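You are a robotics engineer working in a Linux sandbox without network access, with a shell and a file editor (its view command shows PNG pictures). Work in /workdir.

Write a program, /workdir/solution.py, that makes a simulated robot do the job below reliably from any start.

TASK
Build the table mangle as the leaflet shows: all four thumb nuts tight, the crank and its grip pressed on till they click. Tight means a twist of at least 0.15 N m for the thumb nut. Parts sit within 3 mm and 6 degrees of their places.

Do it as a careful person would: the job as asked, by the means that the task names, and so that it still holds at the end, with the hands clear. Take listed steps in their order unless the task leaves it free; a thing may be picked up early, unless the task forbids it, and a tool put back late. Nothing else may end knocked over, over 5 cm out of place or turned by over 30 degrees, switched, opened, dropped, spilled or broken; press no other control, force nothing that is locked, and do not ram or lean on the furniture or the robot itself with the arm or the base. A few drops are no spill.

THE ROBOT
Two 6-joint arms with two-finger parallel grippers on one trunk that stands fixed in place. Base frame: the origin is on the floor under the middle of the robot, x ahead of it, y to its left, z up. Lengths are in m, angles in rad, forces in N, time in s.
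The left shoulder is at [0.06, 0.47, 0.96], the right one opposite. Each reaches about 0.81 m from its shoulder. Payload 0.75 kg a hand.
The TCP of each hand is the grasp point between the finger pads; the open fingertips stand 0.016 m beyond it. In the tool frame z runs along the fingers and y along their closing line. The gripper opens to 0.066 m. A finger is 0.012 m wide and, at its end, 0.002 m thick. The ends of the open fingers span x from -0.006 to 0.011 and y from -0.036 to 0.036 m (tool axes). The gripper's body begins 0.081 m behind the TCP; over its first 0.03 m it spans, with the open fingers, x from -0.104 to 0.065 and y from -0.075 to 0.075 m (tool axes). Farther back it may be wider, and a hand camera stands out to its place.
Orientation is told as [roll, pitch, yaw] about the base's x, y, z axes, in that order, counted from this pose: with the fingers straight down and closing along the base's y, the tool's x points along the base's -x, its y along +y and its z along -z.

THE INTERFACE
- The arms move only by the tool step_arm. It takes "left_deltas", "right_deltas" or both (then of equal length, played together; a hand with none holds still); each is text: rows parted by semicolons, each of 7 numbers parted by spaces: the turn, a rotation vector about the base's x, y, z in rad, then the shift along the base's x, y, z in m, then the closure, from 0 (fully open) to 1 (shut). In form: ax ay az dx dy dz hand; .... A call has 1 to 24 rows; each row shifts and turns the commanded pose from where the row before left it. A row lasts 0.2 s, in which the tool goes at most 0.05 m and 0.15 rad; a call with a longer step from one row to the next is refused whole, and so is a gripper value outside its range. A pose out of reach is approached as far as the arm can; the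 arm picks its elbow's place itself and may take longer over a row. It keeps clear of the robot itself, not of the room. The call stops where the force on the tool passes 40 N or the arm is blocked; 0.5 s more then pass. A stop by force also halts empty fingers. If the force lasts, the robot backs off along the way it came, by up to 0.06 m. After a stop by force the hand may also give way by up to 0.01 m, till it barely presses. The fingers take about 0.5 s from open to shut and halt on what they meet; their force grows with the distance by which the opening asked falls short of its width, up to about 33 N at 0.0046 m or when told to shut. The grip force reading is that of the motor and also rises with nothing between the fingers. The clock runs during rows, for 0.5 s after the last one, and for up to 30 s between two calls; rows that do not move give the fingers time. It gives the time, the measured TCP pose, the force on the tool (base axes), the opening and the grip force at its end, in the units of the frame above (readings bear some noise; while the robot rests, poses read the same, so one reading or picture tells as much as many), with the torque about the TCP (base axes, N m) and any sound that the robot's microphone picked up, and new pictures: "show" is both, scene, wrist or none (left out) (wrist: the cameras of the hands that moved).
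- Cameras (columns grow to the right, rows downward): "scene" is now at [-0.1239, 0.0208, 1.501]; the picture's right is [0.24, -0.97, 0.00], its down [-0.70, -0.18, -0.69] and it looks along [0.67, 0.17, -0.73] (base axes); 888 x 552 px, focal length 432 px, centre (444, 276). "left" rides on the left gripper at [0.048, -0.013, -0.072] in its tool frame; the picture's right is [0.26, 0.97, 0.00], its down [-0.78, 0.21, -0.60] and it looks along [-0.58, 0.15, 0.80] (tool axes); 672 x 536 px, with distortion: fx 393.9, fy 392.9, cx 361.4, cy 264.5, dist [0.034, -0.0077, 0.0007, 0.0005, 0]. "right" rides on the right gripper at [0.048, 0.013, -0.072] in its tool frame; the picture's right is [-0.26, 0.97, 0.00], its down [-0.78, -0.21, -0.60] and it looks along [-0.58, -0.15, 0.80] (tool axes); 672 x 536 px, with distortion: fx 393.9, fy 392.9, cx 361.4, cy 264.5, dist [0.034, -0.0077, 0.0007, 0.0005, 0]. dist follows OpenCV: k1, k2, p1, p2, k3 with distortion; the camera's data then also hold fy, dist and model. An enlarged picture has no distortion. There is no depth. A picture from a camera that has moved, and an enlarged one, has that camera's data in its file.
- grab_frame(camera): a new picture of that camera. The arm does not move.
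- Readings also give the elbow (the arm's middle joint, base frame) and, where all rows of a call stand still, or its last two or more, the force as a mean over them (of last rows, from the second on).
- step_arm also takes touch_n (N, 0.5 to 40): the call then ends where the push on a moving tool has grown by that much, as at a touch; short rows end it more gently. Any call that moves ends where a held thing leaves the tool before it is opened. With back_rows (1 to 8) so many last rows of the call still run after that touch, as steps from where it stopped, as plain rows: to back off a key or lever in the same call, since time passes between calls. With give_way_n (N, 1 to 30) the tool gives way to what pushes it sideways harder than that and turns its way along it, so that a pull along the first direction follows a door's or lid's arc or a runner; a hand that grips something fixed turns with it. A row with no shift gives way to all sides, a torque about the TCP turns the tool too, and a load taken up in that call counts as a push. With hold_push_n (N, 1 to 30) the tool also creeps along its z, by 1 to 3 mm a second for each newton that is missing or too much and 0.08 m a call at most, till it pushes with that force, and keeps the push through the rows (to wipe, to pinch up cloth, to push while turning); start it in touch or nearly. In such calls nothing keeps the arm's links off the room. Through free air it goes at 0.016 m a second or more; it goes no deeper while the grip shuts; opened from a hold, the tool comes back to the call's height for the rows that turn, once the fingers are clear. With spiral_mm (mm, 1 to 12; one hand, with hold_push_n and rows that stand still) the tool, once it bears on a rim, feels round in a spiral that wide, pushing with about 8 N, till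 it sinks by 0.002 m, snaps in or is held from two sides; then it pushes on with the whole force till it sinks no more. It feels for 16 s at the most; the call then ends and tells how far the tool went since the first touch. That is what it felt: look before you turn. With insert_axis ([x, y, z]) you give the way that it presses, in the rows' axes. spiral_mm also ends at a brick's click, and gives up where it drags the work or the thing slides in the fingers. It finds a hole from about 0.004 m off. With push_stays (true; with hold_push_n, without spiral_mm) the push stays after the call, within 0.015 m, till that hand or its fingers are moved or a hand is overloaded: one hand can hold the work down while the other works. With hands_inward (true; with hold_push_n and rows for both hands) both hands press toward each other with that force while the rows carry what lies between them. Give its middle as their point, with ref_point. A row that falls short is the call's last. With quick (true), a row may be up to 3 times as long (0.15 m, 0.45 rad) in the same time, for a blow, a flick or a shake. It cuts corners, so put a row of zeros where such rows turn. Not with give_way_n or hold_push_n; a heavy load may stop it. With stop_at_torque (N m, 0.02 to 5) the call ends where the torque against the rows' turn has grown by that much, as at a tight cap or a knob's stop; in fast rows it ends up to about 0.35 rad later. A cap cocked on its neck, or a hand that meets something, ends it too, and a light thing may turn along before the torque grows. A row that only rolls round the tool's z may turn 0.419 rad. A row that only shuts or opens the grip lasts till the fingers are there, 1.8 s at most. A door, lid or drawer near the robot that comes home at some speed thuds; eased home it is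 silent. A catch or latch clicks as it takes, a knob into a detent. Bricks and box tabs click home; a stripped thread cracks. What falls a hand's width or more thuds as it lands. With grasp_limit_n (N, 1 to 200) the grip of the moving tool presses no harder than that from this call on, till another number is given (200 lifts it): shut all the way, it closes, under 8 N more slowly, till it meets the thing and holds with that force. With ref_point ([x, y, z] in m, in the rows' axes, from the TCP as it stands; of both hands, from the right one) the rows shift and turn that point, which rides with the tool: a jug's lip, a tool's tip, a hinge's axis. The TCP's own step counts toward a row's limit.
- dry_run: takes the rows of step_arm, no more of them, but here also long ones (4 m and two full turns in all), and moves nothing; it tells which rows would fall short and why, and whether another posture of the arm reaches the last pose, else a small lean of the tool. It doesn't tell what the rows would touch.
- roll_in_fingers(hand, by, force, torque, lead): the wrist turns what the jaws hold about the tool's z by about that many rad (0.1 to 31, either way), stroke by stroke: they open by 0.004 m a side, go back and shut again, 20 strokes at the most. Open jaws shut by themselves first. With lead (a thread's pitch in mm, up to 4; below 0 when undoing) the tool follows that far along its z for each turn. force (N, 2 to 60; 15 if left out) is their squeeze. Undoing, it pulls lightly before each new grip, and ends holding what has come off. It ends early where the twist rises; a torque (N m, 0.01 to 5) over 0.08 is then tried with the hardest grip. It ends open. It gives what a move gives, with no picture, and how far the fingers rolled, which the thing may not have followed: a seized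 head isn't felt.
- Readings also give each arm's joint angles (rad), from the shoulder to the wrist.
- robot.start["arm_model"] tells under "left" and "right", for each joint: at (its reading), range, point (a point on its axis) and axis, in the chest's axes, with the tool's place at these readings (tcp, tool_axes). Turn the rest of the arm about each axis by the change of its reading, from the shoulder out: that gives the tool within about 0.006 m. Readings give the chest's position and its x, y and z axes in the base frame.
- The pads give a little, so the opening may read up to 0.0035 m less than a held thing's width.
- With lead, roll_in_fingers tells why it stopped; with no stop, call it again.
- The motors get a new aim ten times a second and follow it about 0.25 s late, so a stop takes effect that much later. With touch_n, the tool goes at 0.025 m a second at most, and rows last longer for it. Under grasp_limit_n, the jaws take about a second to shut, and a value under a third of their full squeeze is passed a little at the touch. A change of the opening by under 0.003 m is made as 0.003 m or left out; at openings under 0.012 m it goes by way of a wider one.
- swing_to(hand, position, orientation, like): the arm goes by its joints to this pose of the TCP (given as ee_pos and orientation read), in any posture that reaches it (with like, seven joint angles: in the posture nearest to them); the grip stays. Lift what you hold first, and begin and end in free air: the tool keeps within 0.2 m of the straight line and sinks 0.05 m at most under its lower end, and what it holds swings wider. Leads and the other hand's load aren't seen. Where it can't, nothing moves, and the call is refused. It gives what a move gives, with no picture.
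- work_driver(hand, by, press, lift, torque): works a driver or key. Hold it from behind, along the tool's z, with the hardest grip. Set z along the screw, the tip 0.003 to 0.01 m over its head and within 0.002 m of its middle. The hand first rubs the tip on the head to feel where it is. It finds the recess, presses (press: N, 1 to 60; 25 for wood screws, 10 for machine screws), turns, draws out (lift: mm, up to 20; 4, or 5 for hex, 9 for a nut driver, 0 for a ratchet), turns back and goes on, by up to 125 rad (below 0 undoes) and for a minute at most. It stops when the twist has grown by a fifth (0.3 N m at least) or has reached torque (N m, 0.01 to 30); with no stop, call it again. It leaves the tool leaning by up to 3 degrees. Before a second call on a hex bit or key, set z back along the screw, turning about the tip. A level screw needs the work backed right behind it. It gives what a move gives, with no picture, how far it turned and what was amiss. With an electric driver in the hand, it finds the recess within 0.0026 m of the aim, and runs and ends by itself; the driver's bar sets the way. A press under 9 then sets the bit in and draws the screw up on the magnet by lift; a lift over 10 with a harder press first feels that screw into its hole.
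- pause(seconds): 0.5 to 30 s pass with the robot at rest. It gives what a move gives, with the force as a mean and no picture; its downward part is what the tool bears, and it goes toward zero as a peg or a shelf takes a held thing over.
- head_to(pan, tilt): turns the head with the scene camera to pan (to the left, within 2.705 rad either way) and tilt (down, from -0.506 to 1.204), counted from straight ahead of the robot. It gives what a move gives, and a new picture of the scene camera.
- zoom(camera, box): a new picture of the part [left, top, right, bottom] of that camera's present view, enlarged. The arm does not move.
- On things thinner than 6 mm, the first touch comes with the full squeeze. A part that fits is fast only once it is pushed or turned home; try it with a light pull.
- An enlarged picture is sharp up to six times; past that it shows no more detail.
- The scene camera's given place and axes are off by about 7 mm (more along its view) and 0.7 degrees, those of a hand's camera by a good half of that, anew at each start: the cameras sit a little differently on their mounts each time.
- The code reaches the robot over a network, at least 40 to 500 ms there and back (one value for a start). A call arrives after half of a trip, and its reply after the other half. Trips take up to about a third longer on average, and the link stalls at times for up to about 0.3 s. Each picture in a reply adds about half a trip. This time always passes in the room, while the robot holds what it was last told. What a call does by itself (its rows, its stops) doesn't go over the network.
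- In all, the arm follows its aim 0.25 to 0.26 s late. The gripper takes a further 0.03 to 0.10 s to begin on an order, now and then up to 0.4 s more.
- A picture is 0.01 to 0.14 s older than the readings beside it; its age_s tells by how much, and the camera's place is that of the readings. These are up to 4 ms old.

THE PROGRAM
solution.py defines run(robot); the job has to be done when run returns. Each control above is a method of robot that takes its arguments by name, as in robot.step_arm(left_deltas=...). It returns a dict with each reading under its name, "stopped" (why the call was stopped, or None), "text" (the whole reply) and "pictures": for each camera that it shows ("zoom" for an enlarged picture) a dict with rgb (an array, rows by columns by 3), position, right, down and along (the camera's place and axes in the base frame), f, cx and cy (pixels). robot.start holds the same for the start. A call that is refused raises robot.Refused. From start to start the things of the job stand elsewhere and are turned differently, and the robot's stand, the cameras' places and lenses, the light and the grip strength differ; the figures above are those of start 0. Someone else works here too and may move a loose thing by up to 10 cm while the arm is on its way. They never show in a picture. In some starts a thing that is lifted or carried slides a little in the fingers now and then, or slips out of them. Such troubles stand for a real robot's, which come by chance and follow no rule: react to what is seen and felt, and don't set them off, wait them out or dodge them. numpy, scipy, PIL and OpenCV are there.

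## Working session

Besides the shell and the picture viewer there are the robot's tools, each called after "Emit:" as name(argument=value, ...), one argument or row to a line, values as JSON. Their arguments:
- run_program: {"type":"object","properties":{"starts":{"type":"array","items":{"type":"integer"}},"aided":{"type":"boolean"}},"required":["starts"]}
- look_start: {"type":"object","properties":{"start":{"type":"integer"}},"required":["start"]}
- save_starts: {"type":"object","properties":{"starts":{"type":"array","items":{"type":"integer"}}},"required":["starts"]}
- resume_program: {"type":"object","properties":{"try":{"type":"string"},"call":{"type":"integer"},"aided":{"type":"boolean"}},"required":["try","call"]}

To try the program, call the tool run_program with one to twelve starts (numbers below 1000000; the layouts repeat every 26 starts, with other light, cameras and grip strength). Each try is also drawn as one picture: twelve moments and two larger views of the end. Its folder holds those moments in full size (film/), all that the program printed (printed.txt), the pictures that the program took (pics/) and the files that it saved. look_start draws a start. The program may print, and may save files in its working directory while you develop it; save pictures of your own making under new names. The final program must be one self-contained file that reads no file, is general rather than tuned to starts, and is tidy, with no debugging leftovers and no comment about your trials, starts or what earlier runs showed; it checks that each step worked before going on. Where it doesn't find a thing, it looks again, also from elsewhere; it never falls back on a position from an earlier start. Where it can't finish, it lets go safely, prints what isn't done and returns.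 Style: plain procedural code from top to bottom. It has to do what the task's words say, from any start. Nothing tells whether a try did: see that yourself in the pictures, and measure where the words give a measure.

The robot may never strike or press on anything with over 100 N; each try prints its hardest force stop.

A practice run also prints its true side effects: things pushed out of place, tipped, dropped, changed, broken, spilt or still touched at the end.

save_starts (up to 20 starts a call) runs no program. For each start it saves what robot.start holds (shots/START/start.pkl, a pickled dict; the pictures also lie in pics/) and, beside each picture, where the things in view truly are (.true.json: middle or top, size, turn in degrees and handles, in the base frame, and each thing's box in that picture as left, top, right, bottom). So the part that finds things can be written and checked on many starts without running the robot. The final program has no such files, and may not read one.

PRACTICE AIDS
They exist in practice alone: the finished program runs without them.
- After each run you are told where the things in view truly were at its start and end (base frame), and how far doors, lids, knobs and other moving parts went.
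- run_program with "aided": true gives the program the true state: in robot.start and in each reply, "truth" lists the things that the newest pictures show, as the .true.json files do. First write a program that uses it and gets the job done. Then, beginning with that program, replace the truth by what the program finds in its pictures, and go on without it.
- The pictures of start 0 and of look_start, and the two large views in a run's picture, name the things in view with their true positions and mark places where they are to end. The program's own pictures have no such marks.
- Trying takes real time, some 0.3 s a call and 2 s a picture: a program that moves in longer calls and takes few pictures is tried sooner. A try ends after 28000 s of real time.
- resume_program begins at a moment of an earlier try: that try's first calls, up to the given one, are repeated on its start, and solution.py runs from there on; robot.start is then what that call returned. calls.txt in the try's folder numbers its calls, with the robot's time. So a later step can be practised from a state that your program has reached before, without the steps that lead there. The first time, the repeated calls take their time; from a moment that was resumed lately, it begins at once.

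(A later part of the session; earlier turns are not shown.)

```bash
cd /workdir && cat src/30_vision.py src/40_find.py
```

```text
# ---------------------------------------------------------------- pictures

def view_of(picture):
    """A picture without distortion, with its camera's pose."""
    rgb, f, cx, cy = np.ascontiguousarray(picture["rgb"]), picture["f"], picture["cx"], picture["cy"]
    valid = np.ones(rgb.shape[:2], np.uint8)
    if "dist" in picture:
        lens = np.array([[f, 0, cx], [0, picture["fy"], cy], [0, 0, 1]])
        plain = np.array([[f, 0, cx], [0, f, cy], [0, 0, 1]])
        maps = cv2.initUndistortRectifyMap(lens, np.array(picture["dist"], float), None, plain, rgb.shape[1::-1], cv2.CV_32FC1)
        rgb, valid = cv2.remap(rgb, *maps, cv2.INTER_CUBIC), cv2.remap(valid, *maps, cv2.INTER_NEAREST)
    u, _, vt = np.linalg.svd(np.column_stack([picture["right"], picture["down"], picture["along"]]))
    told = pose(picture["position"], u @ vt)
    valid = cv2.erode(valid, np.ones((7, 7), np.uint8), borderValue=0)
    return {"rgb": rgb, "valid": valid, "f": f, "centre": np.array([cx, cy]) - 0.5, "told": told, "pose": told, "smooth": {}}


def project(view, points):
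    local = carry(inverse(view["pose"]), points)
    return view["centre"] + view["f"] * local[..., :2] / np.maximum(local[..., 2:], 0.005), local[..., 2]


def sight_line(view, pixel):
    return unit(view["pose"][:3, :3] @ np.r_[(np.asarray(pixel) - view["centre"]) / view["f"], 1])


def smoothed(view, blur):
    """The picture with its dark tones lifted, blurred by so many pixels."""
    if blur not in view["smooth"]:
        tones = np.log(np.arange(256, dtype=np.float32) + 45) * 110
        view["smooth"][blur] = cv2.GaussianBlur(tones[view["rgb"]], (0, 0), blur)
    return view["smooth"][blur]


def hidden(view, points, pixels, things):
    """Which points the things hide from the camera."""
    out = np.zeros(len(points), bool)
    if not len(points):
        return out
    low, high = pixels.min(0), pixels.max(0)
    for thing in things:
        model, back = thing["shape"], inverse(thing["pose"])
        middle, distance = project(view, middle_of(thing))
        reach = 2 * view["f"] * model["radius"] / max(distance - model["radius"], 1e-4)
        if not in_view(view, thing) or np.any(middle + reach < low) or np.any(middle - reach > high):
            continue
        eye, local = carry(back, view["pose"][:3, 3]), carry(back, points)
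        local = local + unit(eye - local) * 0.25 * MM
        for body in model["solids"]:
            outline, depth = project(view, carry(thing["pose"], body["corners"]))
            near = ~out
            if depth.min() > 0.006:
                near &= np.all((pixels >= outline.min(0)) & (pixels <= outline.max(0)), axis=1)
            if near.any() and depth.max() > 0:
                normals, offsets = body["planes"][:, :3], body["planes"][:, 3] + 0.04 * MM - thing.get("margin", 0)
                start, end = local[near] @ normals.T + offsets, normals @ eye + offsets
                crossing = start / np.where(np.abs(start - end) < 1e-12, 1e-12, start - end)
                enter = np.where(start > 0, np.where(end < start, crossing, 9), 0).max(axis=1)
                leave = np.where((end > 0) & (start <= 0), crossing, 1).min(axis=1)
                out[near] = (enter < leave) & (end.max() > 0)
    return out


def visible_edges(view, group, others, gap):
    """Points on the edges of a group of things that the view shows, about gap pixels apart.

    Gives the points, their edges' normals in the picture (outward on an outline), whether they lie
    on an outline, and the thing that each belongs to.
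    """
    found, height, width = [np.zeros((0, 9))], *view["valid"].shape
    for index, thing in enumerate(group):
        if not in_view(view, thing):
            continue
        model, T = thing["shape"], thing["pose"]
        to_eye = carry(inverse(T), view["pose"][:3, 3]) - model["points"]
        distance = np.linalg.norm(to_eye, axis=1)
        f1, f2 = (model["n1"] * to_eye).sum(1) / distance, (model["n2"] * to_eye).sum(1) / distance
        outline = (f1 > 0) != (f2 > 0)
        keep = (outline | (np.minimum(f1, f2) > 0.08) & model["sharp"]) & (model["rank"] * gap * distance < model["length"] * view["f"])
        points, along = carry(T, model["points"][keep]), model["along"][keep] @ T[:3, :3].T
        outward = (model["n1"] + model["n2"])[keep] @ T[:3, :3].T
        pixels, depth = project(view, points)
        tangent = project(view, points + along * 1e-4)[0] - pixels
        normals = unit(tangent[:, ::-1] * [1, -1])
        normals *= np.where(((project(view, points + outward * 1e-4)[0] - pixels) * normals).sum(1) < 0, -1, 1)[:, None]
        column, row = np.clip(np.round(pixels), 0, [width - 1, height - 1]).astype(int).T
        good = (depth > 0.02) & (view["valid"][row, column] > 0) & (np.linalg.norm(tangent, axis=1) * depth > 0.25e-4 * view["f"])
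        found.append(np.c_[points, normals, outline[keep], np.full(len(points), index), pixels][good])
    found = np.vstack(found)
    found = found[~hidden(view, found[:, :3], found[:, 7:], list(group) + list(others))]
    return found[:, :3], found[:, 3:5], found[:, 5] > 0, found[:, 6].astype(int)


def edge_candidates(view, pixels, normals, reach):
    """For each pixel the strongest edges across its normal: their offsets and strengths (0 to 1)."""
    blur = 0.7 if reach < 8 else 1.2 if reach < 20 else 2.0
    stride = 0.5 if reach < 8 else 1.0
    offsets = np.arange(-reach - 1, reach + 1.01, stride)
    line = pixels[:, None] + offsets[None, :, None] * normals[:, None]
    image, tangents = smoothed(view, blur), normals[:, None, ::-1] * [1, -1]
    slopes = [np.gradient(cv2.remap(image, (line + side * blur * tangents).astype(np.float32), None, cv2.INTER_CUBIC,
                                    borderMode=cv2.BORDER_REPLICATE), stride, axis=1) for side in (-2.0, 0.0, 2.0)]
    slope = np.linalg.norm(sum(slopes) / 3, axis=2) - 0.25 * np.linalg.norm(slopes[0] - slopes[2], axis=2)
    left, middle, right = slope[:, :-2], slope[:, 1:-1], slope[:, 2:]
    peaks = np.where((middle > left) & (middle >= right), np.maximum(middle - 0.6, 0), 0)
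    best = np.argsort(-peaks, axis=1)[:, :5]
    left, middle, right, peaks = (np.take_along_axis(a, best, 1) for a in (left, middle, right, peaks))
    exact = 0.5 * (left - right) / np.minimum(left - 2 * middle + right, -1e-6)
    return offsets[1:-1][best] + stride * np.clip(exact, -0.5, 0.5), peaks / (peaks + 4.0 / blur)


def edge_slopes(view, points, normals, pivot):
    """How far a step about the pivot moves the points across their edges, in pixels."""
    R = view["pose"][:3, :3]
    local = (points - view["pose"][:3, 3]) @ R
    across = np.c_[normals, -(normals * local[:, :2]).sum(1) / local[:, 2]] * view["f"] / local[:, 2:] @ R.T
    return np.c_[across, np.cross(points - pivot, across)]


def in_view(view, thing):
    local, radius = carry(inverse(view["pose"]), middle_of(thing)), thing["shape"]["radius"]
    low, high = -view["centre"] / view["f"], (view["valid"].shape[::-1] - view["centre"]) / view["f"]
    return bool(np.all(local[:2] - low * local[2] > -radius * np.hypot(1, low)) and np.all(high * local[2] - local[:2] > -radius * np.hypot(1, high)))


def match(views, things, others=(), rig=None, reaches=(10, 4), steps=None, gap=5.0):
    """Moves things till their edges lie on those in the pictures, each as far as its "cov" allows.

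    The rig, a hand or the head, may move as well and takes along the views and things that ride on
    it. steps[0] is the rig's step about its pivot and steps[1:] are those of the things about their
    middles. Each thing gets a score, the share of its edge points that found an edge.
    """
    rig = rig or {"pivot": np.zeros(3)}
    steps = np.zeros((len(things) + 1, 6)) if steps is None else steps.copy()
    pivots = [rig["pivot"]] + [middle_of(thing) for thing in things]
    free = [k for k, item in enumerate([rig] + things) if "cov" in item]
    weight = block_diag(*[np.linalg.inv(([rig] + things)[k]["cov"]) for k in free])
    riding = np.array([thing.get("rides", False) for thing in things], int)
    seen, hits, owners = 0 * weight, np.zeros(0), np.zeros(0, int)
    for reach in tuple(reaches) + (None,):
        lift = nudge(steps[0], pivots[0])
        here = [ridden(dict(thing, pose=nudge(step, pivot) @ thing["pose"]), lift) for thing, step, pivot in zip(things, steps[1:], pivots[1:])]
        shifted = [ridden(view, lift) for view in views]
        if reach is None:
            break
        data = []
        for view in shifted:
            screens = [ridden(thing, lift) for thing in list(others) + view.get("screens", [])]
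            points, normals, _, owner = visible_edges(view, here, screens, gap if reach < 8 else 1.5 * gap)
            if len(points):
                slopes = np.zeros((len(points), len(steps), 6))
                slopes[:, 0] = edge_slopes(view, points, normals, pivots[0] + steps[0, :3]) * (riding[owner] - view.get("rides", 0))[:, None]
                slopes[np.arange(len(points)), owner + 1] = edge_slopes(view, points, normals, np.array([middle_of(t) for t in here])[owner])
                data.append((slopes[:, free].reshape(len(points), -1), owner, *edge_candidates(view, project(view, points)[0], normals, reach)))
        if not data:
            continue
        slopes, owners, offsets, strengths = (np.concatenate(part) for part in zip(*data))
        step = np.zeros(len(weight))
        for width in np.geomspace(reach / 2, max(0.7, reach / 7), 7):
            share = strengths * np.exp(-0.5 * ((offsets - (slopes @ step)[:, None]) / width) ** 2)
            total = share.sum(1) + 1e-9
            trust = total / (total + 0.2) * np.minimum(total, 1) / (2 * width) ** 2
            seen = slopes.T @ (slopes * trust[:, None])
            step = np.linalg.solve(seen + weight, slopes.T @ (trust * (share * offsets).sum(1) / total) - weight @ steps[free].ravel())
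        steps[free] += step.reshape(-1, 6)
        hits = (strengths * np.exp(-0.5 * (offsets - (slopes @ step)[:, None]) ** 2)).max(axis=1)
    covs = np.linalg.inv(seen + weight)
    covs = {k: covs[6 * n:6 * n + 6, 6 * n:6 * n + 6] for n, k in enumerate(free)}
    counts = np.bincount(owners, minlength=len(things))
    scores = np.bincount(owners, hits, len(things)) / np.maximum(counts, 1)
    return {"steps": steps, "things": here, "views": shifted, "covs": covs, "scores": scores, "counts": counts, "lift": lift,
            "score": hits.sum() / (len(hits) + 5), "strain": float(steps[free].ravel() @ weight @ steps[free].ravel())}


def ridden(item, lift):
    return dict(item, pose=lift @ item["pose"]) if item.get("rides") else item


def edge_fields(image, blur=1.0):
    """How strongly each pixel lies on an edge, as the cosine and sine of twice the edge's angle."""
    gx, gy = cv2.Sobel(image, -1, 1, 0) / 8, cv2.Sobel(image, -1, 0, 1) / 8
    xx, xy, yy = (gx * gx).sum(2), (gx * gy).sum(2), (gy * gy).sum(2)
    power = np.sqrt(xx + yy) + 1e-6
    return [cv2.GaussianBlur(a / power / (power + 6), (0, 0), blur) for a in (xx - yy, 2 * xy)]


def fields_of(view, scale):
    if ("fields", scale) not in view["smooth"]:
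        view["smooth"]["fields", scale] = edge_fields(smoothed(view, 0.7 if scale == 1 else 0.6 * scale)[::scale, ::scale])
    return view["smooth"]["fields", scale]


def best_shifts(view, group, others, reach, count):
    """The shifts in the picture, of up to reach pixels, at which the group's edges meet most edges."""
    scale = max(1, int(round(reach / 20)))
    points, normals, _, _ = visible_edges(view, group, others, 3.0 * scale)
    if len(points) < 8:
        return []
    half = int(reach / scale) + 1
    fields = [np.pad(field, (half, half + 1)) for field in fields_of(view, scale)]
    total = np.zeros((2 * half + 1,) * 2, np.float32)
    for (u, v), (nx, ny) in zip(np.round(project(view, points)[0] / scale).astype(int), normals):
        window = np.s_[v:v + 2 * half + 1, u:u + 2 * half + 1]
        total += (nx * nx - ny * ny) * fields[0][window] + 2 * nx * ny * fields[1][window]
    rows, columns = np.nonzero(total == cv2.dilate(total, np.ones((5, 5), np.uint8)))
    order = np.argsort(-total[rows, columns])[:count]
    return [(total[rows[k], columns[k]] / len(points), (np.array([columns[k], rows[k]]) - half) * scale) for k in order]


def search(view, things, others=(), rig=None, count=3):
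    """Like match, from several starts. What may be far off is the rig or, with none, the one thing."""
    points = visible_edges(view, things, others, 8.0)[0]
    if len(points) < 4:
        return match([view], things, others, rig, (4,))
    cov, pivot, row, sign = (rig["cov"], rig["pivot"], 0, -1) if rig else (things[0]["cov"], middle_of(things[0]), 1, 1)
    slopes = np.stack([sign * edge_slopes(view, points, np.tile(axis, (len(points), 1)), pivot) for axis in np.eye(2)], axis=1)
    common = slopes.mean(0)
    gain = cov @ common.T @ np.linalg.inv(common @ cov @ common.T + np.eye(2))
    reach = min(3 * np.sqrt(np.linalg.eigvalsh(common @ cov @ common.T)[-1]), 160)
    rest = np.linalg.cholesky(cov - gain @ common @ cov + 1e-12 * np.eye(6))
    _, sizes, modes = np.linalg.svd(slopes.reshape(-1, 6) @ rest / np.sqrt(len(points)), full_matrices=False)
    starts = []
    for share in (0, -1, 1, -2, 2)[:1 if sizes[0] < 3 else 3 if sizes[0] < 6 else 5] if reach > 6 else ():
        steps = np.zeros((len(things) + 1, 6))
        steps[row] = share * rest @ modes[0]
        bent = match([view], things, others, rig, (), steps)
        for value, shift in best_shifts(bent["views"][0], bent["things"], [ridden(t, bent["lift"]) for t in others], reach, count):
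            start = steps.copy()
            start[row] += gain @ shift
            starts.append((value, start))
    starts.sort(key=lambda start: -start[0])
    starts = [start for value, start in starts[:count] if value > 0.75 * starts[0][0]] or [None]
    reaches = (int(np.clip(2.5 * sizes[0], 8, 30)), 8, 4)[int(sizes[0] < 4):]
    return max((match([view], things, others, rig, reaches, start) for start in starts), key=lambda fit: fit["score"] - 0.002 * fit["strain"])


def scatter(views, thing, others, count=4):
    """Like match for one thing, from the best of many random steps within its "cov"."""
    rng, pivot, root = np.random.default_rng(0), middle_of(thing), np.linalg.cholesky(thing["cov"] + 1e-12 * np.eye(6))
    edges = [(view, *visible_edges(view, [thing], list(others) + view.get("screens", []), 9.0)[:2]) for view in views]
    steps = rng.standard_normal((1, 2400, 6)) * rng.choice([0.4, 0.8, 1.3], (1, 2400, 1)) @ root.T
    for scale, keep in ((4, 24), (2, 1)):
        values = np.zeros(steps.shape[:2])
        for view, points, normals in edges:
            swung = np.cross(steps[..., None, 3:], points - pivot)
            pixels = project(view, points + steps[..., None, :3] + swung + np.cross(steps[..., None, 3:], swung) / 2)[0]
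            (nx, ny), (cosine, sine) = normals.T, fields_of(view, scale)
            column, row = np.moveaxis(np.clip(np.round(pixels / scale), 0, np.array(sine.shape[::-1]) - 1).astype(int), -1, 0)
            values += cosine[row, column] @ (nx * nx - ny * ny) + sine[row, column] @ (2 * nx * ny)
        order = np.argsort(-values, axis=1)[:, :keep]
        best, values = np.take_along_axis(steps, order[..., None], 1).reshape(-1, 6), np.take_along_axis(values, order, 1).ravel()
        steps = best[:, None] + 0.12 * rng.standard_normal((len(best), 60, 6)) @ root.T
    starts = [np.zeros(6)]
    for step in best[np.argsort(-values)]:
        if len(starts) <= count and all(norm((step - start) * np.repeat([1, thing["shape"]["radius"]], 3)) > 2 * MM for start in starts):
            starts.append(step)
    return max((match(views, [thing], others, None, (10, 6, 4), np.array([0 * start, start])) for start in starts),
               key=lambda fit: fit["score"] - 0.002 * fit["strain"])


def silhouette(view, things, scale=1):
    """The pixels that the things cover."""
    mask = np.zeros(view["valid"][::scale, ::scale].shape, np.uint8)
    for thing in things:
        for body in thing["shape"]["solids"] if in_view(view, thing) else ():
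            pixels, depth = project(view, carry(thing["pose"], body["corners"]))
            if depth.max() > 0.01:
                cv2.fillConvexPoly(mask, cv2.convexHull(np.round(pixels / scale * 8).astype(np.int32)), 1, shift=3)
    return mask


# ---------------------------------------------------------------- finding loose parts

RESTING = spread((1.5, 1.5, 0.25), (0.4, 0.4, 4))
LEANING = spread(2.5, 6)
TEMPLATES = {}


def ramp(values, low, high):
    return np.clip((values - low) / (high - low), 0, 1)


def colour_masks(view, things):
    """How well each pixel has each of the parts' colours, judged against the wood of the board."""
    tones = np.log(cv2.GaussianBlur(view["rgb"], (0, 0), 1.0).astype(np.float32) + 8)
    warm = (tones[..., 0] - tones[..., 2] > 0.3) & (view["valid"] > 0)
    bare = warm & (silhouette(view, things[:1]) > silhouette(view, [t for t in things[1:] if t["name"] != "table"]))
    tones = tones - (np.median(tones[bare], axis=0) if bare.sum() > 2000 else [5.25, 5.05, 4.6])
    light, red, yellow = tones.mean(2), tones[..., 0] - tones[..., 1], tones[..., 1] - tones[..., 2]
    grey = ramp(yellow, -0.08, -0.22) * ramp(red - 0.4 * yellow, -0.2, -0.1) * ramp(red, 0.45, 0.3) * ramp(yellow, -0.75, -0.6)
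    return {"brass": ramp(yellow + 0.12 * light, 0.14, 0.34), "red": ramp(red, 0.35, 0.6) * ramp(yellow, 0.4, 0.2),
            "green": ramp(red, -0.28, -0.4) * ramp(yellow, -0.42, -0.3), "blue": ramp(yellow, -0.6, -0.8), "steel": grey,
            "cream": grey * ramp(light, -0.7, -0.3),
            "black": np.maximum(grey * ramp(light, -0.2, -0.6), ramp(light, -1.1, -1.6) * ramp(yellow, 0.45, 0.25) * ramp(np.abs(red), 0.5, 0.3))}


def sphere(count):
    k = np.arange(count) + 0.5
    z, a = 1 - 2 * k / count, k * np.pi * (3 - np.sqrt(5))
    return np.c_[np.sqrt(1 - z * z) * np.cos(a), np.sqrt(1 - z * z) * np.sin(a), z]


SIGHTS = sphere(200)


def template(name, sight):
    """80 edge points of a part as seen along one of the SIGHTS: place, normal, whether on the outline."""
    if (name, sight) not in TEMPLATES:
        model, R = SHAPES[name], turn_between(Z, SIGHTS[sight])
        view = {"pose": pose(model["middle"] - SIGHTS[sight] * model["radius"] * 15, R), "f": 1500.0,
                "centre": np.array([120.0, 120.0]), "valid": np.ones((240, 240), np.uint8)}
        points, normals, outline, _ = visible_edges(view, [thing_at(name, np.eye(4))], [], 4.0)
        inside = cv2.erode(silhouette(view, [thing_at(name, np.eye(4))]), np.ones((5, 5), np.uint8))
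        column, row = np.round(project(view, points)[0] + 2 * normals).astype(int).T
        rows = np.c_[points - model["middle"], normals @ R[:, :2].T, outline & (inside[row, column] == 0)]
        TEMPLATES[name, sight] = rows[np.linspace(0, len(rows) - 1, 80).astype(int)]
    return TEMPLATES[name, sight]


def on_level(view, pixel, height):
    eye, line = view["pose"][:3, 3], sight_line(view, pixel)
    return eye + line * (height - eye[2]) / min(line[2], -0.05)


def likely_turns(view, name, mask, free, centre, turns, count):
    """Of the given orientations, the few that best explain the picture near centre, with their pixels."""
    half, slack, (pixel, depth) = 27, 14, project(view, centre)
    scale = 24 * depth / (view["f"] * SHAPES[name]["radius"])
    size = 2 * (half + slack) + 1
    warp = np.c_[scale * np.eye(2), half + slack - scale * pixel]
    image = smoothed(view, max(0.7, round(0.5 / scale, 1)))
    image, mask, free = (cv2.warpAffine(a, warp, (size, size), borderMode=cv2.BORDER_REPLICATE) for a in (image, mask, free))
    mask = cv2.GaussianBlur(mask, (0, 0), 1.3)
    fields = np.stack(edge_fields(image, 0.8) + [-0.2 * cv2.Sobel(mask, -1, 1, 0), -0.2 * cv2.Sobel(mask, -1, 0, 1)]) * free
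    windows = np.lib.stride_tricks.sliding_window_view(fields, (2 * slack + 1,) * 2, axis=(1, 2)).reshape(-1, (2 * slack + 1) ** 2)
    turns = np.array(turns)
    rows = np.array([template(name, sight) for sight in np.argmax(unit(centre - view["pose"][:3, 3]) @ turns @ SIGHTS.T, axis=1)])
    points = centre + rows[..., :3] @ turns.transpose(0, 2, 1)
    pixels = project(view, points)[0]
    nx, ny = np.moveaxis(unit(project(view, points + 1e-4 * rows[..., 3:6] @ turns.transpose(0, 2, 1))[0] - pixels), 2, 0)
    column, row = np.moveaxis(np.clip(np.round((pixels - pixel) * scale).astype(int) + half, 0, 2 * half), 2, 0)
    outline = rows[..., 6] / np.maximum(rows[..., 6].mean(1, keepdims=True), 0.2)
    weights = np.stack([nx * nx - ny * ny, 2 * nx * ny, nx * outline, ny * outline], axis=2).astype(np.float32)
    cells = (row * (2 * half + 1) + column)[..., None] + np.arange(4) * (2 * half + 1) ** 2
    values = csr_matrix((weights.ravel(), cells.ravel(), np.arange(len(turns) + 1) * 320), (len(turns), len(windows))) @ windows / 80
    best, found = values.max(1), []
    for k in np.argsort(-best)[:40 * count]:
        if len(found) < count and best[k] > 0.8 * best.max() and all(turn_apart(name, turns[k], R) > 25 * DEG for R, _ in found):
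            shift = np.array(divmod(values[k].argmax(), 2 * slack + 1))[::-1] - slack
            found.append((turns[k], pixel + shift / scale))
    return found


def come_to_rest(view, thing, supports):
    """Slides a thing along the line of sight till it lies on something."""
    line, corners = unit(middle_of(thing) - view["pose"][:3, 3]), carry(thing["pose"], thing["shape"]["corners"])
    line = line / -min(line[2], -0.2)
    lowest = pose(line * (corners[:, 2].min() + 10 * MM)) @ thing["pose"]
    low, high = 0.0, 0.0
    while high < 40 * MM and gap_to(dict(thing, pose=pose(-line * high) @ lowest), supports, MM) < -0.7 * MM:
        low, high = high, high + 2.5 * MM
    for _ in range(4 if high else 0):
        half = (low + high) / 2
        low, high = (half, high) if gap_to(dict(thing, pose=pose(-line * half) @ lowest), supports, MM) < -0.7 * MM else (low, half)
    T = pose(-line * (high + 0.6 * MM * (high > 0))) @ lowest
    return dict(thing, pose=T)


def rating(view, thing, score, mask, free):
    """How well a fitted thing explains the picture: by its edges and by its colour."""
    inside = silhouette(view, [thing])
    reach = 1 + 2 * int(0.12 * np.sqrt(inside.sum()) + 1)
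    shown, near = inside * free, (cv2.dilate(inside, np.ones((reach, reach), np.uint8)) - inside) * free
    agreement = (mask * shown).sum() / (shown.sum() + (mask * near).sum() + 1)
    return float(score * np.sqrt(agreement) * min(1.0, shown.sum() / (0.7 * inside.sum() + 1)) ** 0.5)


def fitted(view, thing, things, mask, free):
    fit = match([view], [thing], things, None, (max(5, int(thing["shape"]["radius"] * 0.15 * view["f"] / project(view, middle_of(thing))[1])), 6, 4), gap=3.0)
    thing = fit["things"][0]
    return dict(thing, rating=rating(view, thing, fit["score"], mask, free) - 0.03 * thing["leaning"])


def identify(view, name, pixel, things, mask, free, thorough=True):
    """The pose of a part of this kind that best explains the picture around a pixel."""
    kind, found = KINDS[name], []
    centre = on_level(view, pixel, min(SHAPES[name]["high"] - SHAPES[name]["low"]) / 2)
    for R, at in likely_turns(view, name, mask, free, centre, lying_turns(name, 48), 4):
        thing = thing_at(name, centred(name, R, on_level(view, at, centre[2])), cov=spread((3, 3, 0.25), (0.4, 0.4, 8)), leaning=False)
        found.append(fitted(view, come_to_rest(view, thing, things), things, mask, free))
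    best = max(found, key=lambda thing: thing["rating"], default={"rating": 0})
    crowd = [t for t in things if t["name"] not in ("board", "table")]
    may_lean = found and (abs(edge_distance(centre)) < SHAPES[name]["radius"] or gap_to(best, crowd, 2 * MM) < 2 * MM)
    if best["rating"] > 0.15 and (may_lean or thorough and best["rating"] < 0.4) and SHAPES[name]["radius"] < 0.05:
        turns = ([turn_between(kind["axis"], axis) for axis in sphere(400)] if "axis" in kind else
                 [yaw @ turn_between(down, -Z) for down in sphere(150) for yaw in spins(Z, 24)])
        for R, at in likely_turns(view, name, mask, free, centre, turns, 5):
            thing = thing_at(name, centred(name, R, on_level(view, at, centre[2])), cov=spread(2, 10), leaning=True)
            for _ in range(2):
                thing = fitted(view, come_to_rest(view, thing, things), things, mask, free)
            found.append(thing)
    return max(found, key=lambda thing: thing["rating"], default=None)


def edge_distance(point):
    """How far within the board's outline a point lies."""
    board = SHAPES["board"]
    return float(np.min(np.r_[point[:2] - board["low"][:2], board["high"][:2] - point[:2]]))


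def blobs(view, name, mask, count):
    """The pixels around which the mask has about as much of its colour as such a part shows."""
    model, distance = SHAPES[name], project(view, on_level(view, np.array(mask.shape[::-1]) / 2, 0))[1]
    size = model["radius"] * view["f"] / distance
    step = max(1, int(size / 8))
    density = cv2.GaussianBlur(cv2.blur(mask, (step, step))[::step, ::step], (0, 0), 0.45 * size / step, borderType=cv2.BORDER_CONSTANT)
    sides = np.sort(model["high"] - model["low"])
    least = 0.1 * min(1.0, sides[0] * sides[2] / model["radius"] ** 2)
    rows, columns = np.nonzero((density == cv2.dilate(density, np.ones((7, 7), np.uint8))) & (density > least))
    peaks = [np.array([columns[k], rows[k]]) * float(step) for k in np.argsort(-density[rows, columns])[:count]]
    if model["radius"] > 0.03:
        _, _, boxes, _ = cv2.connectedComponentsWithStats(cv2.morphologyEx((mask > 0.5).astype(np.uint8), cv2.MORPH_CLOSE, np.ones((5, 5), np.uint8)))
        boxes = [box for box in boxes[1:] if 0.9 * size < np.hypot(box[2], box[3]) < 3 * size and box[4] > least * size ** 2]
        peaks = [box[:2] + box[2:4] / 2 for box in boxes[:count]] + peaks[:count - 2]
    return peaks


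def missing(things):
    return [name for name, kind in KINDS.items() for _ in range(kind["count"] - sum(t["name"] == name for t in things))]


def find_parts(views, things, screens):
    """Adds to things the parts that are missing from them and that the views show."""
    masks = [colour_masks(view, things + screens) for view in views]
    zone = thing_at("table", np.eye(4))
    zones = [silhouette(view, [zone, dict(zone, pose=spot(0, 0, 28))]) for view in views]
    for names in (("frame", "drive roller", "top roller", "top bar", "drip pan"),
                  ("buffer", "grip", "lower bearing", "upper bearing", "thumb nut", "crank")):
        found, names = [], [name for name in names if name in missing(things)]
        for view, colours, zone in zip(views, masks, zones):
            solid_things = [t for t in things + screens if t["name"] not in ("board", "table")]
            free = (view["valid"] > silhouette(view, [t for t in solid_things if t["name"] not in ("holders", "leaflet", "drip pan")])).astype(np.float32)
            unexplained = zone * (1 - cv2.dilate(silhouette(view, solid_things), np.ones((5, 5), np.uint8))) * view["valid"]
            for name in names:
                mask, at_home = colours[KINDS[name]["colour"]].astype(np.float32), 0
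                for home in KINDS[name]["homes"]:
                    thing = thing_at(name, home, cov=spread((1, 1, 0.25), (0.4, 0.4, 1.5)), leaning=False)
                    if in_view(view, thing) and view["valid"][tuple(np.clip(project(view, middle_of(thing))[0].astype(int), 0, np.array(mask.shape[::-1]) - 1))[::-1]]:
                        found.append(fitted(view, thing, [t for t in things if t["name"] != "holders"] + screens, mask, free))
                        found[-1]["rating"] *= 1.2
                        at_home += found[-1]["rating"] > 0.4
                if at_home < KINDS[name]["count"]:
                    found += [identify(view, name, pixel, things + screens, mask, free) for pixel in blobs(view, name, mask * unexplained, KINDS[name]["count"] + 3)]
        new = []
        for thing in sorted(filter(None, found), key=lambda thing: -thing["rating"]):
            if thing["rating"] > 0.25 and thing["name"] in missing(things) and gap_to(thing, [t for t in things if t["name"] in KINDS], MM) > -3 * MM \
                    and all(norm(middle_of(thing) - middle_of(other)) > 15 * MM for other in new):
                new.append(dict(thing, cov=LEANING if thing["leaning"] else RESTING))
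                things.append(new[-1])
```

```bash
cd /workdir && cat src/50_arm.py src/55_look.py
```

```text
# ---------------------------------------------------------------- the arms
# All poses are in the bench's frame: the base frame, shifted to the middle of the mangle's base.

UPPER_ARM, ARM_BEND, FOREARM, HAND = 0.30585, 0.19595, 0.3, 0.2
JOINT_RANGE = np.array([[-3.0, 3.0], [-1.78, 1.2], [0.25, 3.05], [-2.9, 2.9], [0.12, 2.15], [-2.9, 2.9]])
JOINT_FRICTION = np.array([1.8, 21.5, 5.5, 2, 3.5, 2]) * 1e-3
JOINT_STIFFNESS = np.array([160, 200, 200, 65, 125, 15.0])
JOINT_NOISE = np.array([1.0, 2.2, 2.2, 1.2, 1.5, 1.2]) * 1e-3
FINGERS_DOWN = np.diag([-1.0, 1.0, -1.0])
OPENING = 0.066
TIP = np.array([3.4, 0, 16]) * MM

# The readings are off by a part that is fixed in the bench's frame, a part that is fixed in the
# tool's frame, and a part that wanders as the arm moves. Pictures keep an estimate of all three.
WANDER = spread(3, 0.7)
FIRST_ERROR = block_diag(spread(11, 2), spread(2.5, 2.7), WANDER)


def new_hand(side, start):
    chest = np.array(start["chest position"])
    hand = {"side": side, "sign": -1 if side == "left" else 1, "shoulder": chest + start["arm_model"][side]["point"][1],
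            "error": np.zeros(18), "cov": FIRST_ERROR.copy(), "friction": JOINT_FRICTION.copy(), "way": np.zeros(6),
            "closure": 1 - min(start[side + "_grip_width"] / OPENING, 1), "held": None, "width": start[side + "_grip_width"]}
    hand["q"] = np.array(start[side + "_joint angles"])[[0, 1, 3, 4, 5, 6]]
    hand["aim"], hand["read"] = hand["q"].copy(), told_pose(start, side)
    hand["mount"] = inverse(hand["read"]) @ view_of(start["pictures"][side])["told"]
    return hand


def told_pose(reply, side):
    roll, pitch, yaw = reply[side + "_orientation"]
    return pose(reply[side + "_ee_pos"], turn(yaw * Z) @ turn(pitch * Y) @ turn(roll * X) @ FINGERS_DOWN)


def links(hand, q):
    """The poses of the upper arm, the forearm and the tool, and how each joint moves the tool."""
    s = hand["sign"]
    waist = turn(s * q[0] * Z)
    upper, bent = waist @ turn((q[1] + ARM_BEND) * Y), waist @ turn((q[1] + q[2]) * Y)
    elbow = hand["shoulder"] + upper[:, 2] * UPPER_ARM
    wrist, rolled = elbow + bent[:, 2] * FOREARM, bent @ turn(s * q[3] * Z)
    R = rolled @ turn(q[4] * Y) @ turn(s * q[5] * Z)
    tcp = wrist + R[:, 2] * HAND
    axes = np.array([s * Z, waist[:, 1], waist[:, 1], s * bent[:, 2], rolled[:, 1], s * R[:, 2]])
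    levers = tcp - np.array([hand["shoulder"], hand["shoulder"], elbow, wrist, wrist, wrist])
    return pose(hand["shoulder"], upper), pose(wrist, rolled), pose(tcp, R), np.vstack([np.cross(axes, levers).T, axes.T])


def truly(hand, read):
    """Where the tool truly is when it reads so."""
    fixed, own, wander = hand["error"].reshape(3, 6)
    R = read[:3, :3]
    return pose(read[:3, 3] + fixed[:3] + wander[:3] + R @ own[:3], turn(fixed[3:] + wander[3:]) @ R @ turn(own[3:]))


def tool(hand):
    return truly(hand, hand["read"])


def joints_for(hand, T):
    """The joint angles that truly put the tool at the poses T, and how much of the reach is left."""
    fixed, own, wander = hand["error"].reshape(3, 6)
    R = turn(-fixed[3:] - wander[3:]) @ T[..., :3, :3] @ turn(-own[3:])
    return joints_reading(hand, T[..., :3, 3] - fixed[:3] - wander[:3] - R @ own[:3], R)


def joints_reading(hand, point, R):
    """The joint angles at which the tool reads so, and how much of the reach is left."""
    wrist = point - HAND * R[..., 2] - hand["shoulder"]
    distance, heading = np.linalg.norm(wrist, axis=-1), np.arctan2(wrist[..., 1], wrist[..., 0])
    bend = np.arccos(np.clip((distance ** 2 - UPPER_ARM ** 2 - FOREARM ** 2) / (2 * UPPER_ARM * FOREARM), -1, 1))
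    lean = np.arccos(wrist[..., 2] / distance) - np.arctan2(FOREARM * np.sin(bend), UPPER_ARM + FOREARM * np.cos(bend))
    ch, sh, cp, sp = np.cos(heading), np.sin(heading), np.cos(lean + bend), np.sin(lean + bend)
    M = np.stack([np.stack(row, axis=-1) for row in ((cp * ch, cp * sh, -sp), (-sh, ch, 0 * ch), (sp * ch, sp * sh, cp))], axis=-2) @ R
    s = hand["sign"]
    q = np.stack([s * heading, lean - ARM_BEND, bend + ARM_BEND, s * np.arctan2(M[..., 1, 2], M[..., 0, 2]),
                  np.arccos(np.clip(M[..., 2, 2], -1, 1)), s * np.arctan2(M[..., 2, 1], -M[..., 2, 0])], axis=-1)
    return q, UPPER_ARM + FOREARM - distance


def reachable(hand, T):
    """The joint angles for one pose, or None."""
    q, left = joints_for(hand, T)
    return q if left > MM and np.all((q > JOINT_RANGE[:, 0]) & (q < JOINT_RANGE[:, 1])) else None


def error_map(hand):
    R = hand["read"][:3, :3]
    return np.hstack([np.eye(6), block_diag(R, R), np.eye(6)])


def rig_of(hand):
    return {"pivot": tool(hand)[:3, 3], "cov": error_map(hand) @ hand["cov"] @ error_map(hand).T}


def learn_error(hand, step, cov):
    """Takes in that a picture found the tool this step from where it was thought to be."""
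    before, H = rig_of(hand)["cov"], error_map(hand)
    gain = hand["cov"] @ H.T @ np.linalg.inv(before)
    wanted = nudge(step, tool(hand)[:3, 3]) @ tool(hand)
    for _ in range(2):
        hand["error"] += gain @ step_of(wanted @ inverse(tool(hand)), tool(hand)[:3, 3])
    hand["cov"] -= gain @ (before - cov) @ gain.T
    hand["cov"][12:, 12:] += spread(0.25, 0.08)
    carry_along(hand)


def carry_along(hand):
    thing = hand["held"]
    if thing:
        T = tool(hand) @ hand["grasp"]
        R = block_diag(*[T[:3, :3] @ thing["pose"][:3, :3].T] * 2)
        thing.update(pose=T, cov=R @ thing["cov"] @ R.T)


def take_readings(cell, reply):
    """Notes the sounds and the arms' readings. The joint angles are rounded; the tool's position refines them."""
    cell["sounds"] += str(reply.get("heard", ""))
    for side, hand in cell["hands"].items():
        if side + "_ee_pos" in reply:
            q = np.array(reply[side + "_joint angles"])[[0, 1, 3, 4, 5, 6]]
            _, _, read, J = links(hand, q)
            finer = np.array(reply[side + "_ee_pos"]) - cell["origin"] - read[:3, 3]
            q = q + J[:3].T @ np.linalg.solve(J[:3] @ J[:3].T + 0.12 * np.eye(3), finer)
            read = links(hand, q)[2]
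            kept = np.exp(-norm((q - hand["q"]) * [1, 1, 1, 0.5, 0.5, 0.3]) / 1.2)
            fade = np.r_[np.ones(12), np.full(6, kept)]
            hand["error"] *= fade
            hand["cov"] = hand["cov"] * np.outer(fade, fade)
            hand["cov"][12:, 12:] += (1 - kept ** 2) * WANDER
            hand.update(q=q, read=read, width=reply[side + "_grip_width"], wrench=np.r_[reply[side + "_contact_force"], reply[side + "_wrist_torque"]])
            carry_along(hand)
    return reply


def bodies(hand, q=None, width=None, T=None):
    """The arm's parts as things, the fingers first."""
    q, width = hand["q"] if q is None else q, hand["width"] if width is None else width
    upper, forearm, read, _ = links(hand, q)
    T = truly(hand, read) if T is None else T
    fix = T @ inverse(read)
    return [thing_at("left finger", T @ pose(Y * width / 2), rides=True), thing_at("right finger", T @ pose(-Y * width / 2), rides=True),
            thing_at("palm", T, rides=True), thing_at("wrist", T, rides=True),
            thing_at("forearm", fix @ forearm, rides=True), thing_at("upper arm", upper)]


def commanded(hand, q):
    """The command that holds the arm in a posture: it lies above it by as much as the arm sags."""
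    reach = norm((links(hand, q)[1][:3, 3] - hand["shoulder"])[:2])
    return links(hand, q - [0, 0.053 * reach, 0.005, 0, 0, 0])[2]


def send(cell, hand, aims, closures=None, **options):
    """Plays one row for each aim (joint angles), or several rows where the step is too long for one."""
    rows, last, pace = [], hand["aim"], 3.1 if options.get("quick") else 1.0
    for aim, closure in zip(aims, closures or [hand["closure"]] * len(aims)):
        A, B = commanded(hand, last), commanded(hand, aim)
        count = 1 + int(max(norm(B[:3, 3] - A[:3, 3]) / 0.042, np.abs(aim - last).sum() / 0.4, norm(turn_vector(B[:3, :3] @ A[:3, :3].T)) / 0.135) / pace)
        for k in range(1, count + 1):
            B = commanded(hand, last + (aim - last) * k / count)
            rows.append(" ".join("%.7f" % v for v in (*turn_vector(B[:3, :3] @ A[:3, :3].T), *(B[:3, 3] - A[:3, 3]), closure)))
            A = B
        last, hand["closure"] = aim, closure
    hand["aim"] = last.copy()
    return play(cell, hand, rows, **options)


def play(cell, hand, rows, **options):
    calls = -(-len(rows) // 24)
    for k in range(calls):
        part = rows[k * len(rows) // calls:(k + 1) * len(rows) // calls]
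        reply = take_readings(cell, cell["robot"].step_arm(**{hand["side"] + "_deltas": "; ".join(part)}, **options))
        if reply["stopped"]:
            hand["aim"] = hand["q"].copy()
            break
    return reply


def friction_of(hand, q):
    """How far each joint trails its aim. The shoulder's friction grows with the load on it."""
    upper, forearm, _, _ = links(hand, q)
    load = 1.15 if hand["held"] and hand["held"]["shape"]["radius"] > 0.07 else 1.0
    return hand["friction"] * np.r_[1, load * (0.25 + 1.5 * norm((forearm - upper)[:2, 3])), 1, 1, 1, 1]


def follow(cell, hand, path, contact=False, **options):
    """Takes the joints along a path, one row for each of its points, leading each by its friction."""
    start, aims, way = hand["q"], [], np.zeros(6)
    for before, q in zip([start] + list(path), path):
        way = np.where(np.abs(q - before) > 2e-5, np.sign(q - before), way)
        aims.append(q + way * friction_of(hand, q))
    reply = send(cell, hand, aims + [aims[-1]] * 2 + [path[-1]], **options)
    if not reply["stopped"] and not contact:
        short = (path[-1] - hand["q"]) * way
        stuck = (np.abs(hand["q"] - start) < 1e-3) & (short > 1e-3)
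        if np.abs(path[-1] - start).max() < 0.25:
            reversed_ = way * hand["way"] < 0
            hand["friction"] = np.clip(hand["friction"] + 0.08 * reversed_ * np.clip(short, -0.012, 0.012), 0.6 * JOINT_FRICTION, 1.8 * JOINT_FRICTION)
        hand["aim"] = np.where(way != 0, hand["q"] - way * stuck * 0.15 * hand["friction"], hand["aim"])
        hand["way"] = np.where(way != 0, way, hand["way"])
    return reply


def relax(cell, hand):
    """Takes back what the aim lies beyond the tool."""
    return send(cell, hand, [hand["q"].copy()])


def trace(cell, hand, poses, **options):
    """Moves the tool through the poses, as far as it reaches."""
    offset, path = hand["q"] - joints_for(hand, tool(hand))[0], []
    for T in poses:
        q = reachable(hand, T)
        if q is None:
            break
        path.append(q + offset)
    return follow(cell, hand, path, **options) if path else None


def glide(cell, hand, goal, pace=8 * MM, pivot=None, **options):
    """Moves the tool to a goal so that the pivot, by default the tool's own point, goes along a straight line."""
    T = tool(hand)
    pivot = T[:3, 3] if pivot is None else pivot
    step = step_of(goal @ inverse(T), pivot)
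    count = 1 + int(max(norm(step[:3]), norm(step[3:]) * 0.1) / pace)
    return trace(cell, hand, [nudge(step * k / count, pivot) @ T for k in range(1, count + 1)], **options)


def misfit(hand, goal, point, lever, loose):
    """The weights and the weighted step from the tool to a goal. Along loose a miss matters less."""
    T = tool(hand)
    arm = carry(T, point) - T[:3, 3]
    weights = block_diag(np.eye(3) - 0.7 * np.outer(loose, loose), np.diag(np.ones(3) * lever))
    weights[:3, 3:] = weights[:3, :3] @ np.cross(np.eye(3), arm).T
    return weights, weights @ step_of(goal @ inverse(T), T[:3, 3])


def correct(cell, hand, goal, point=TIP, lever=0.03, loose=Z):
    """One small move toward a goal, by just those joints whose moving gains more than it scatters."""
    weights, miss = misfit(hand, goal, point, lever, loose)
    J, best = weights @ links(hand, hand["q"])[3], (miss @ miss, None)
    for chosen in range(1, 64):
        moving = np.array([chosen >> k & 1 for k in range(6)], bool)
        change = np.zeros(6)
        change[moving] = np.linalg.solve(J[:, moving].T @ J[:, moving] + 2e-4 * np.eye(moving.sum()), J[:, moving].T @ miss)
        cost = np.sum((miss - J @ change) ** 2) + np.sum((J * JOINT_NOISE)[:, moving] ** 2) * 0.6 + 2e-4 * change @ change
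        if cost < best[0]:
            best = (cost, change)
    if best[1] is not None:
        hand["aim"] = np.where(best[1] != 0, hand["aim"], hand["q"])
        follow(cell, hand, [hand["q"] + best[1]])
    return best[1] is not None


def settle(cell, hand, goal, tolerance, point=TIP, lever=0.03, loose=Z):
    """Corrects till the readings put the tool within the tolerance of a goal."""
    for _ in range(5):
        if norm(misfit(hand, goal, point, lever, loose)[1]) < tolerance or not correct(cell, hand, goal, point, lever, loose):
            break
    return norm(misfit(hand, goal, point, lever, loose)[1])


def push(cell, hand, force, point):
    """Aims so far beyond where the tool is that the soft joints put a force on a point."""
    torque = links(hand, hand["q"])[3].T @ np.r_[force, np.cross(point - tool(hand)[:3, 3], force)]
    aim = hand["q"] + torque / JOINT_STIFFNESS + 0.7 * np.sign(torque) * friction_of(hand, hand["q"])
    return send(cell, hand, [(hand["aim"] + aim) / 2, aim, aim, aim])


def closure_for(width):
    return float(np.clip(1 - width / OPENING, 0, 1))


def set_fingers(cell, hand, width, **options):
    hand["closure"] = closure_for(width)
    return play(cell, hand, ["0 0 0 0 0 0 %.4f" % hand["closure"]], **options)


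# ---------------------------------------------------------------- looking

# A hand's camera sees too little of these, so the head looks at them too.
LONG_PARTS = ("drip pan", "drive roller", "top roller", "top bar")
BASE_DRIFT = spread((0.06, 0.06, 0.002), (0.002, 0.002, 0.02))


def screens_of(cell, but=None):
    """What can stand in the way of a camera or a hand, apart from the parts and their holders."""
    arms = [dict(body, rides=False) for hand in cell["hands"].values() if hand is not but for body in bodies(hand)]
    return [thing_at("table", np.eye(4)), thing_at("leaflet", np.eye(4)), thing_at("platform", pose(cell["chest"] - cell["origin"]))] + arms


def fixed(things):
    return [{key: value for key, value in thing.items() if key != "cov"} for thing in things]


def among(thing, things):
    return any(thing is other for other in things)


def without(things, *these):
    return [thing for thing in things if not among(thing, these)]


def widened(item, factor):
    return dict(item, cov=item["cov"] * factor ** 2)


def hand_view(cell, hand):
    reply = take_readings(cell, cell["robot"].grab_frame(camera=hand["side"]))
    return dict(view_of(reply["pictures"][hand["side"]]), pose=tool(hand) @ hand["mount"], rides=True)


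def scene_view(cell, points, margin=12):
    """An enlarged picture from the head of the space around the points."""
    pixels = project(cell["scene"], points)[0]
    middle, half = (pixels.max(0) + pixels.min(0)) / 2, (pixels.max(0) - pixels.min(0)) / 2 + margin
    size = np.array(cell["scene"]["size"])
    half = size * np.clip((half / size).max(), 1 / 12, 0.5)
    middle = np.clip(middle, half, size - half)
    reply = take_readings(cell, cell["robot"].zoom(camera="scene", box=[int(round(v)) for v in (*(middle - half), *(middle + half))]))
    view = view_of(reply["pictures"]["zoom"])
    return dict(view, pose=cell["scene"]["fix"] @ view["told"])


def calibrate_mount(cell, hand):
    """Finds from the fingers' outlines how the camera truly sits on the hand."""
    view = dict(hand_view(cell, hand), pose=hand["mount"])
    fingers = [dict(body, rides=False) for body in bodies(hand, T=np.eye(4))[:2]]
    fit = search(view, fingers, rig={"pivot": hand["mount"][:3, 3], "cov": spread(4.5, 0.4)}, count=6)
    if fit["score"] > 0.45:
        hand["mount"] = fit["views"][0]["pose"]
    return fit["score"] > 0.45


def slip_of(hand, shift, angle):
    """The covariance of the held part's step when it slides (mm) and pivots (degrees) between the pads."""
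    R = tool(hand)[:3, :3]
    lever = np.eye(6)
    lever[:3, 3:] = np.cross(np.eye(3), middle_of(hand["held"]) - carry(tool(hand), TIP)).T
    lever = lever @ block_diag(R, R)
    return lever @ spread(shift * np.array([1, 0.06, 1]), angle * np.array([0.15, 1, 0.15])) @ lever.T


def find_held(view, hand, others):
    """The fit of the held part, searched for more widely where it shows less well than it did."""
    part = hand["held"]
    fit, prior = search(view, [part], others), part
    if fit["score"] < max(0.5, part["best"] - 0.07):
        slipped = dict(part, cov=part["cov"] + slip_of(hand, 8, 8))
        wide = scatter([view], slipped, others)
        if wide["score"] > fit["score"] + 0.05:
            fit, prior = wide, slipped
    part["best"] = max(fit["score"], part["best"] - 0.02)
    return fit, prior


def look(cell, hand, focus=()):
    """Takes a picture and learns from it where the hand, what it holds and the things near it are.

    The things in focus are searched for one by one. Each thing's "score" and "count" then tell how
    well and how much of it the picture showed. Gives the view, or None if the bench wasn't recognised.
    """
    view, held, rig = hand_view(cell, hand), hand["held"], rig_of(hand)
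    screens = screens_of(cell, hand) + [dict(body, margin=0.6 * MM) for body in bodies(hand, T=tool(hand))[:2]]
    things = [thing for thing in cell["things"] if thing is held or among(thing, focus) or in_view(view, thing)]
    priors, steps, in_hand = list(things), np.zeros((len(things) + 1, 6)), []
    for k, thing in enumerate(things):
        if thing is held:
            fit, priors[k] = find_held(view, hand, screens + without(things, held))
            steps[k + 1], in_hand = fit["steps"][1], fixed(fit["things"])
    marks = fixed(without(things, held))
    fit = search(view, marks, screens + in_hand, rig)
    for factor in (2, 4):
        if fit["score"] < 0.36:
            wide = search(view, marks, screens + in_hand, widened(rig, factor), count=6)
            if wide["score"] > fit["score"] + 0.06:
                fit = wide
                hand["cov"] *= factor ** 2 / (rig_of(hand)["cov"][0, 0] / rig["cov"][0, 0])
    if fit["score"] < 0.2:
        return None
    steps[0], aligned = fit["steps"][0], dict(fit["views"][0], rides=False)
    for k, thing in enumerate(things):
        if among(thing, focus):
            others = [ridden(t, fit["lift"]) for t in screens + in_hand] + without(things, held, thing)
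            steps[k + 1] = search(aligned, [thing], others)["steps"][1]
    long_parts = [t for t in things if t["name"] in LONG_PARTS and (t is held or among(t, focus) and not t.get("mounted"))
                  or t["name"] == "crank" and t.get("mounted") and among(t, focus)]
    views = [view] + [dict(scene_view(cell, carry(t["pose"], t["shape"]["corners"])), screens=bodies(hand, T=tool(hand))[2:]) for t in long_parts]
    fit = match(views, priors, screens, rig_of(hand), (12, 7, 4) if long_parts else (7, 4), steps)
    learn_error(hand, fit["steps"][0], fit["covs"][0])
    for k, thing in enumerate(things):
        thing.update(score=fit["scores"][k], count=fit["counts"][k])
        if "cov" in thing and thing["count"] >= 15 and thing["score"] > 0.28:
            drift = BASE_DRIFT if thing["name"] == "base" else spread(0.15, 0.2 * min(1, 0.03 / thing["shape"]["radius"]))
            thing.update(pose=fit["things"][k]["pose"], cov=fit["covs"][k + 1] + drift)
            if thing is held:
                hand["grasp"] = inverse(tool(hand)) @ thing["pose"]
    return dict(fit["views"][0], rides=False)
```

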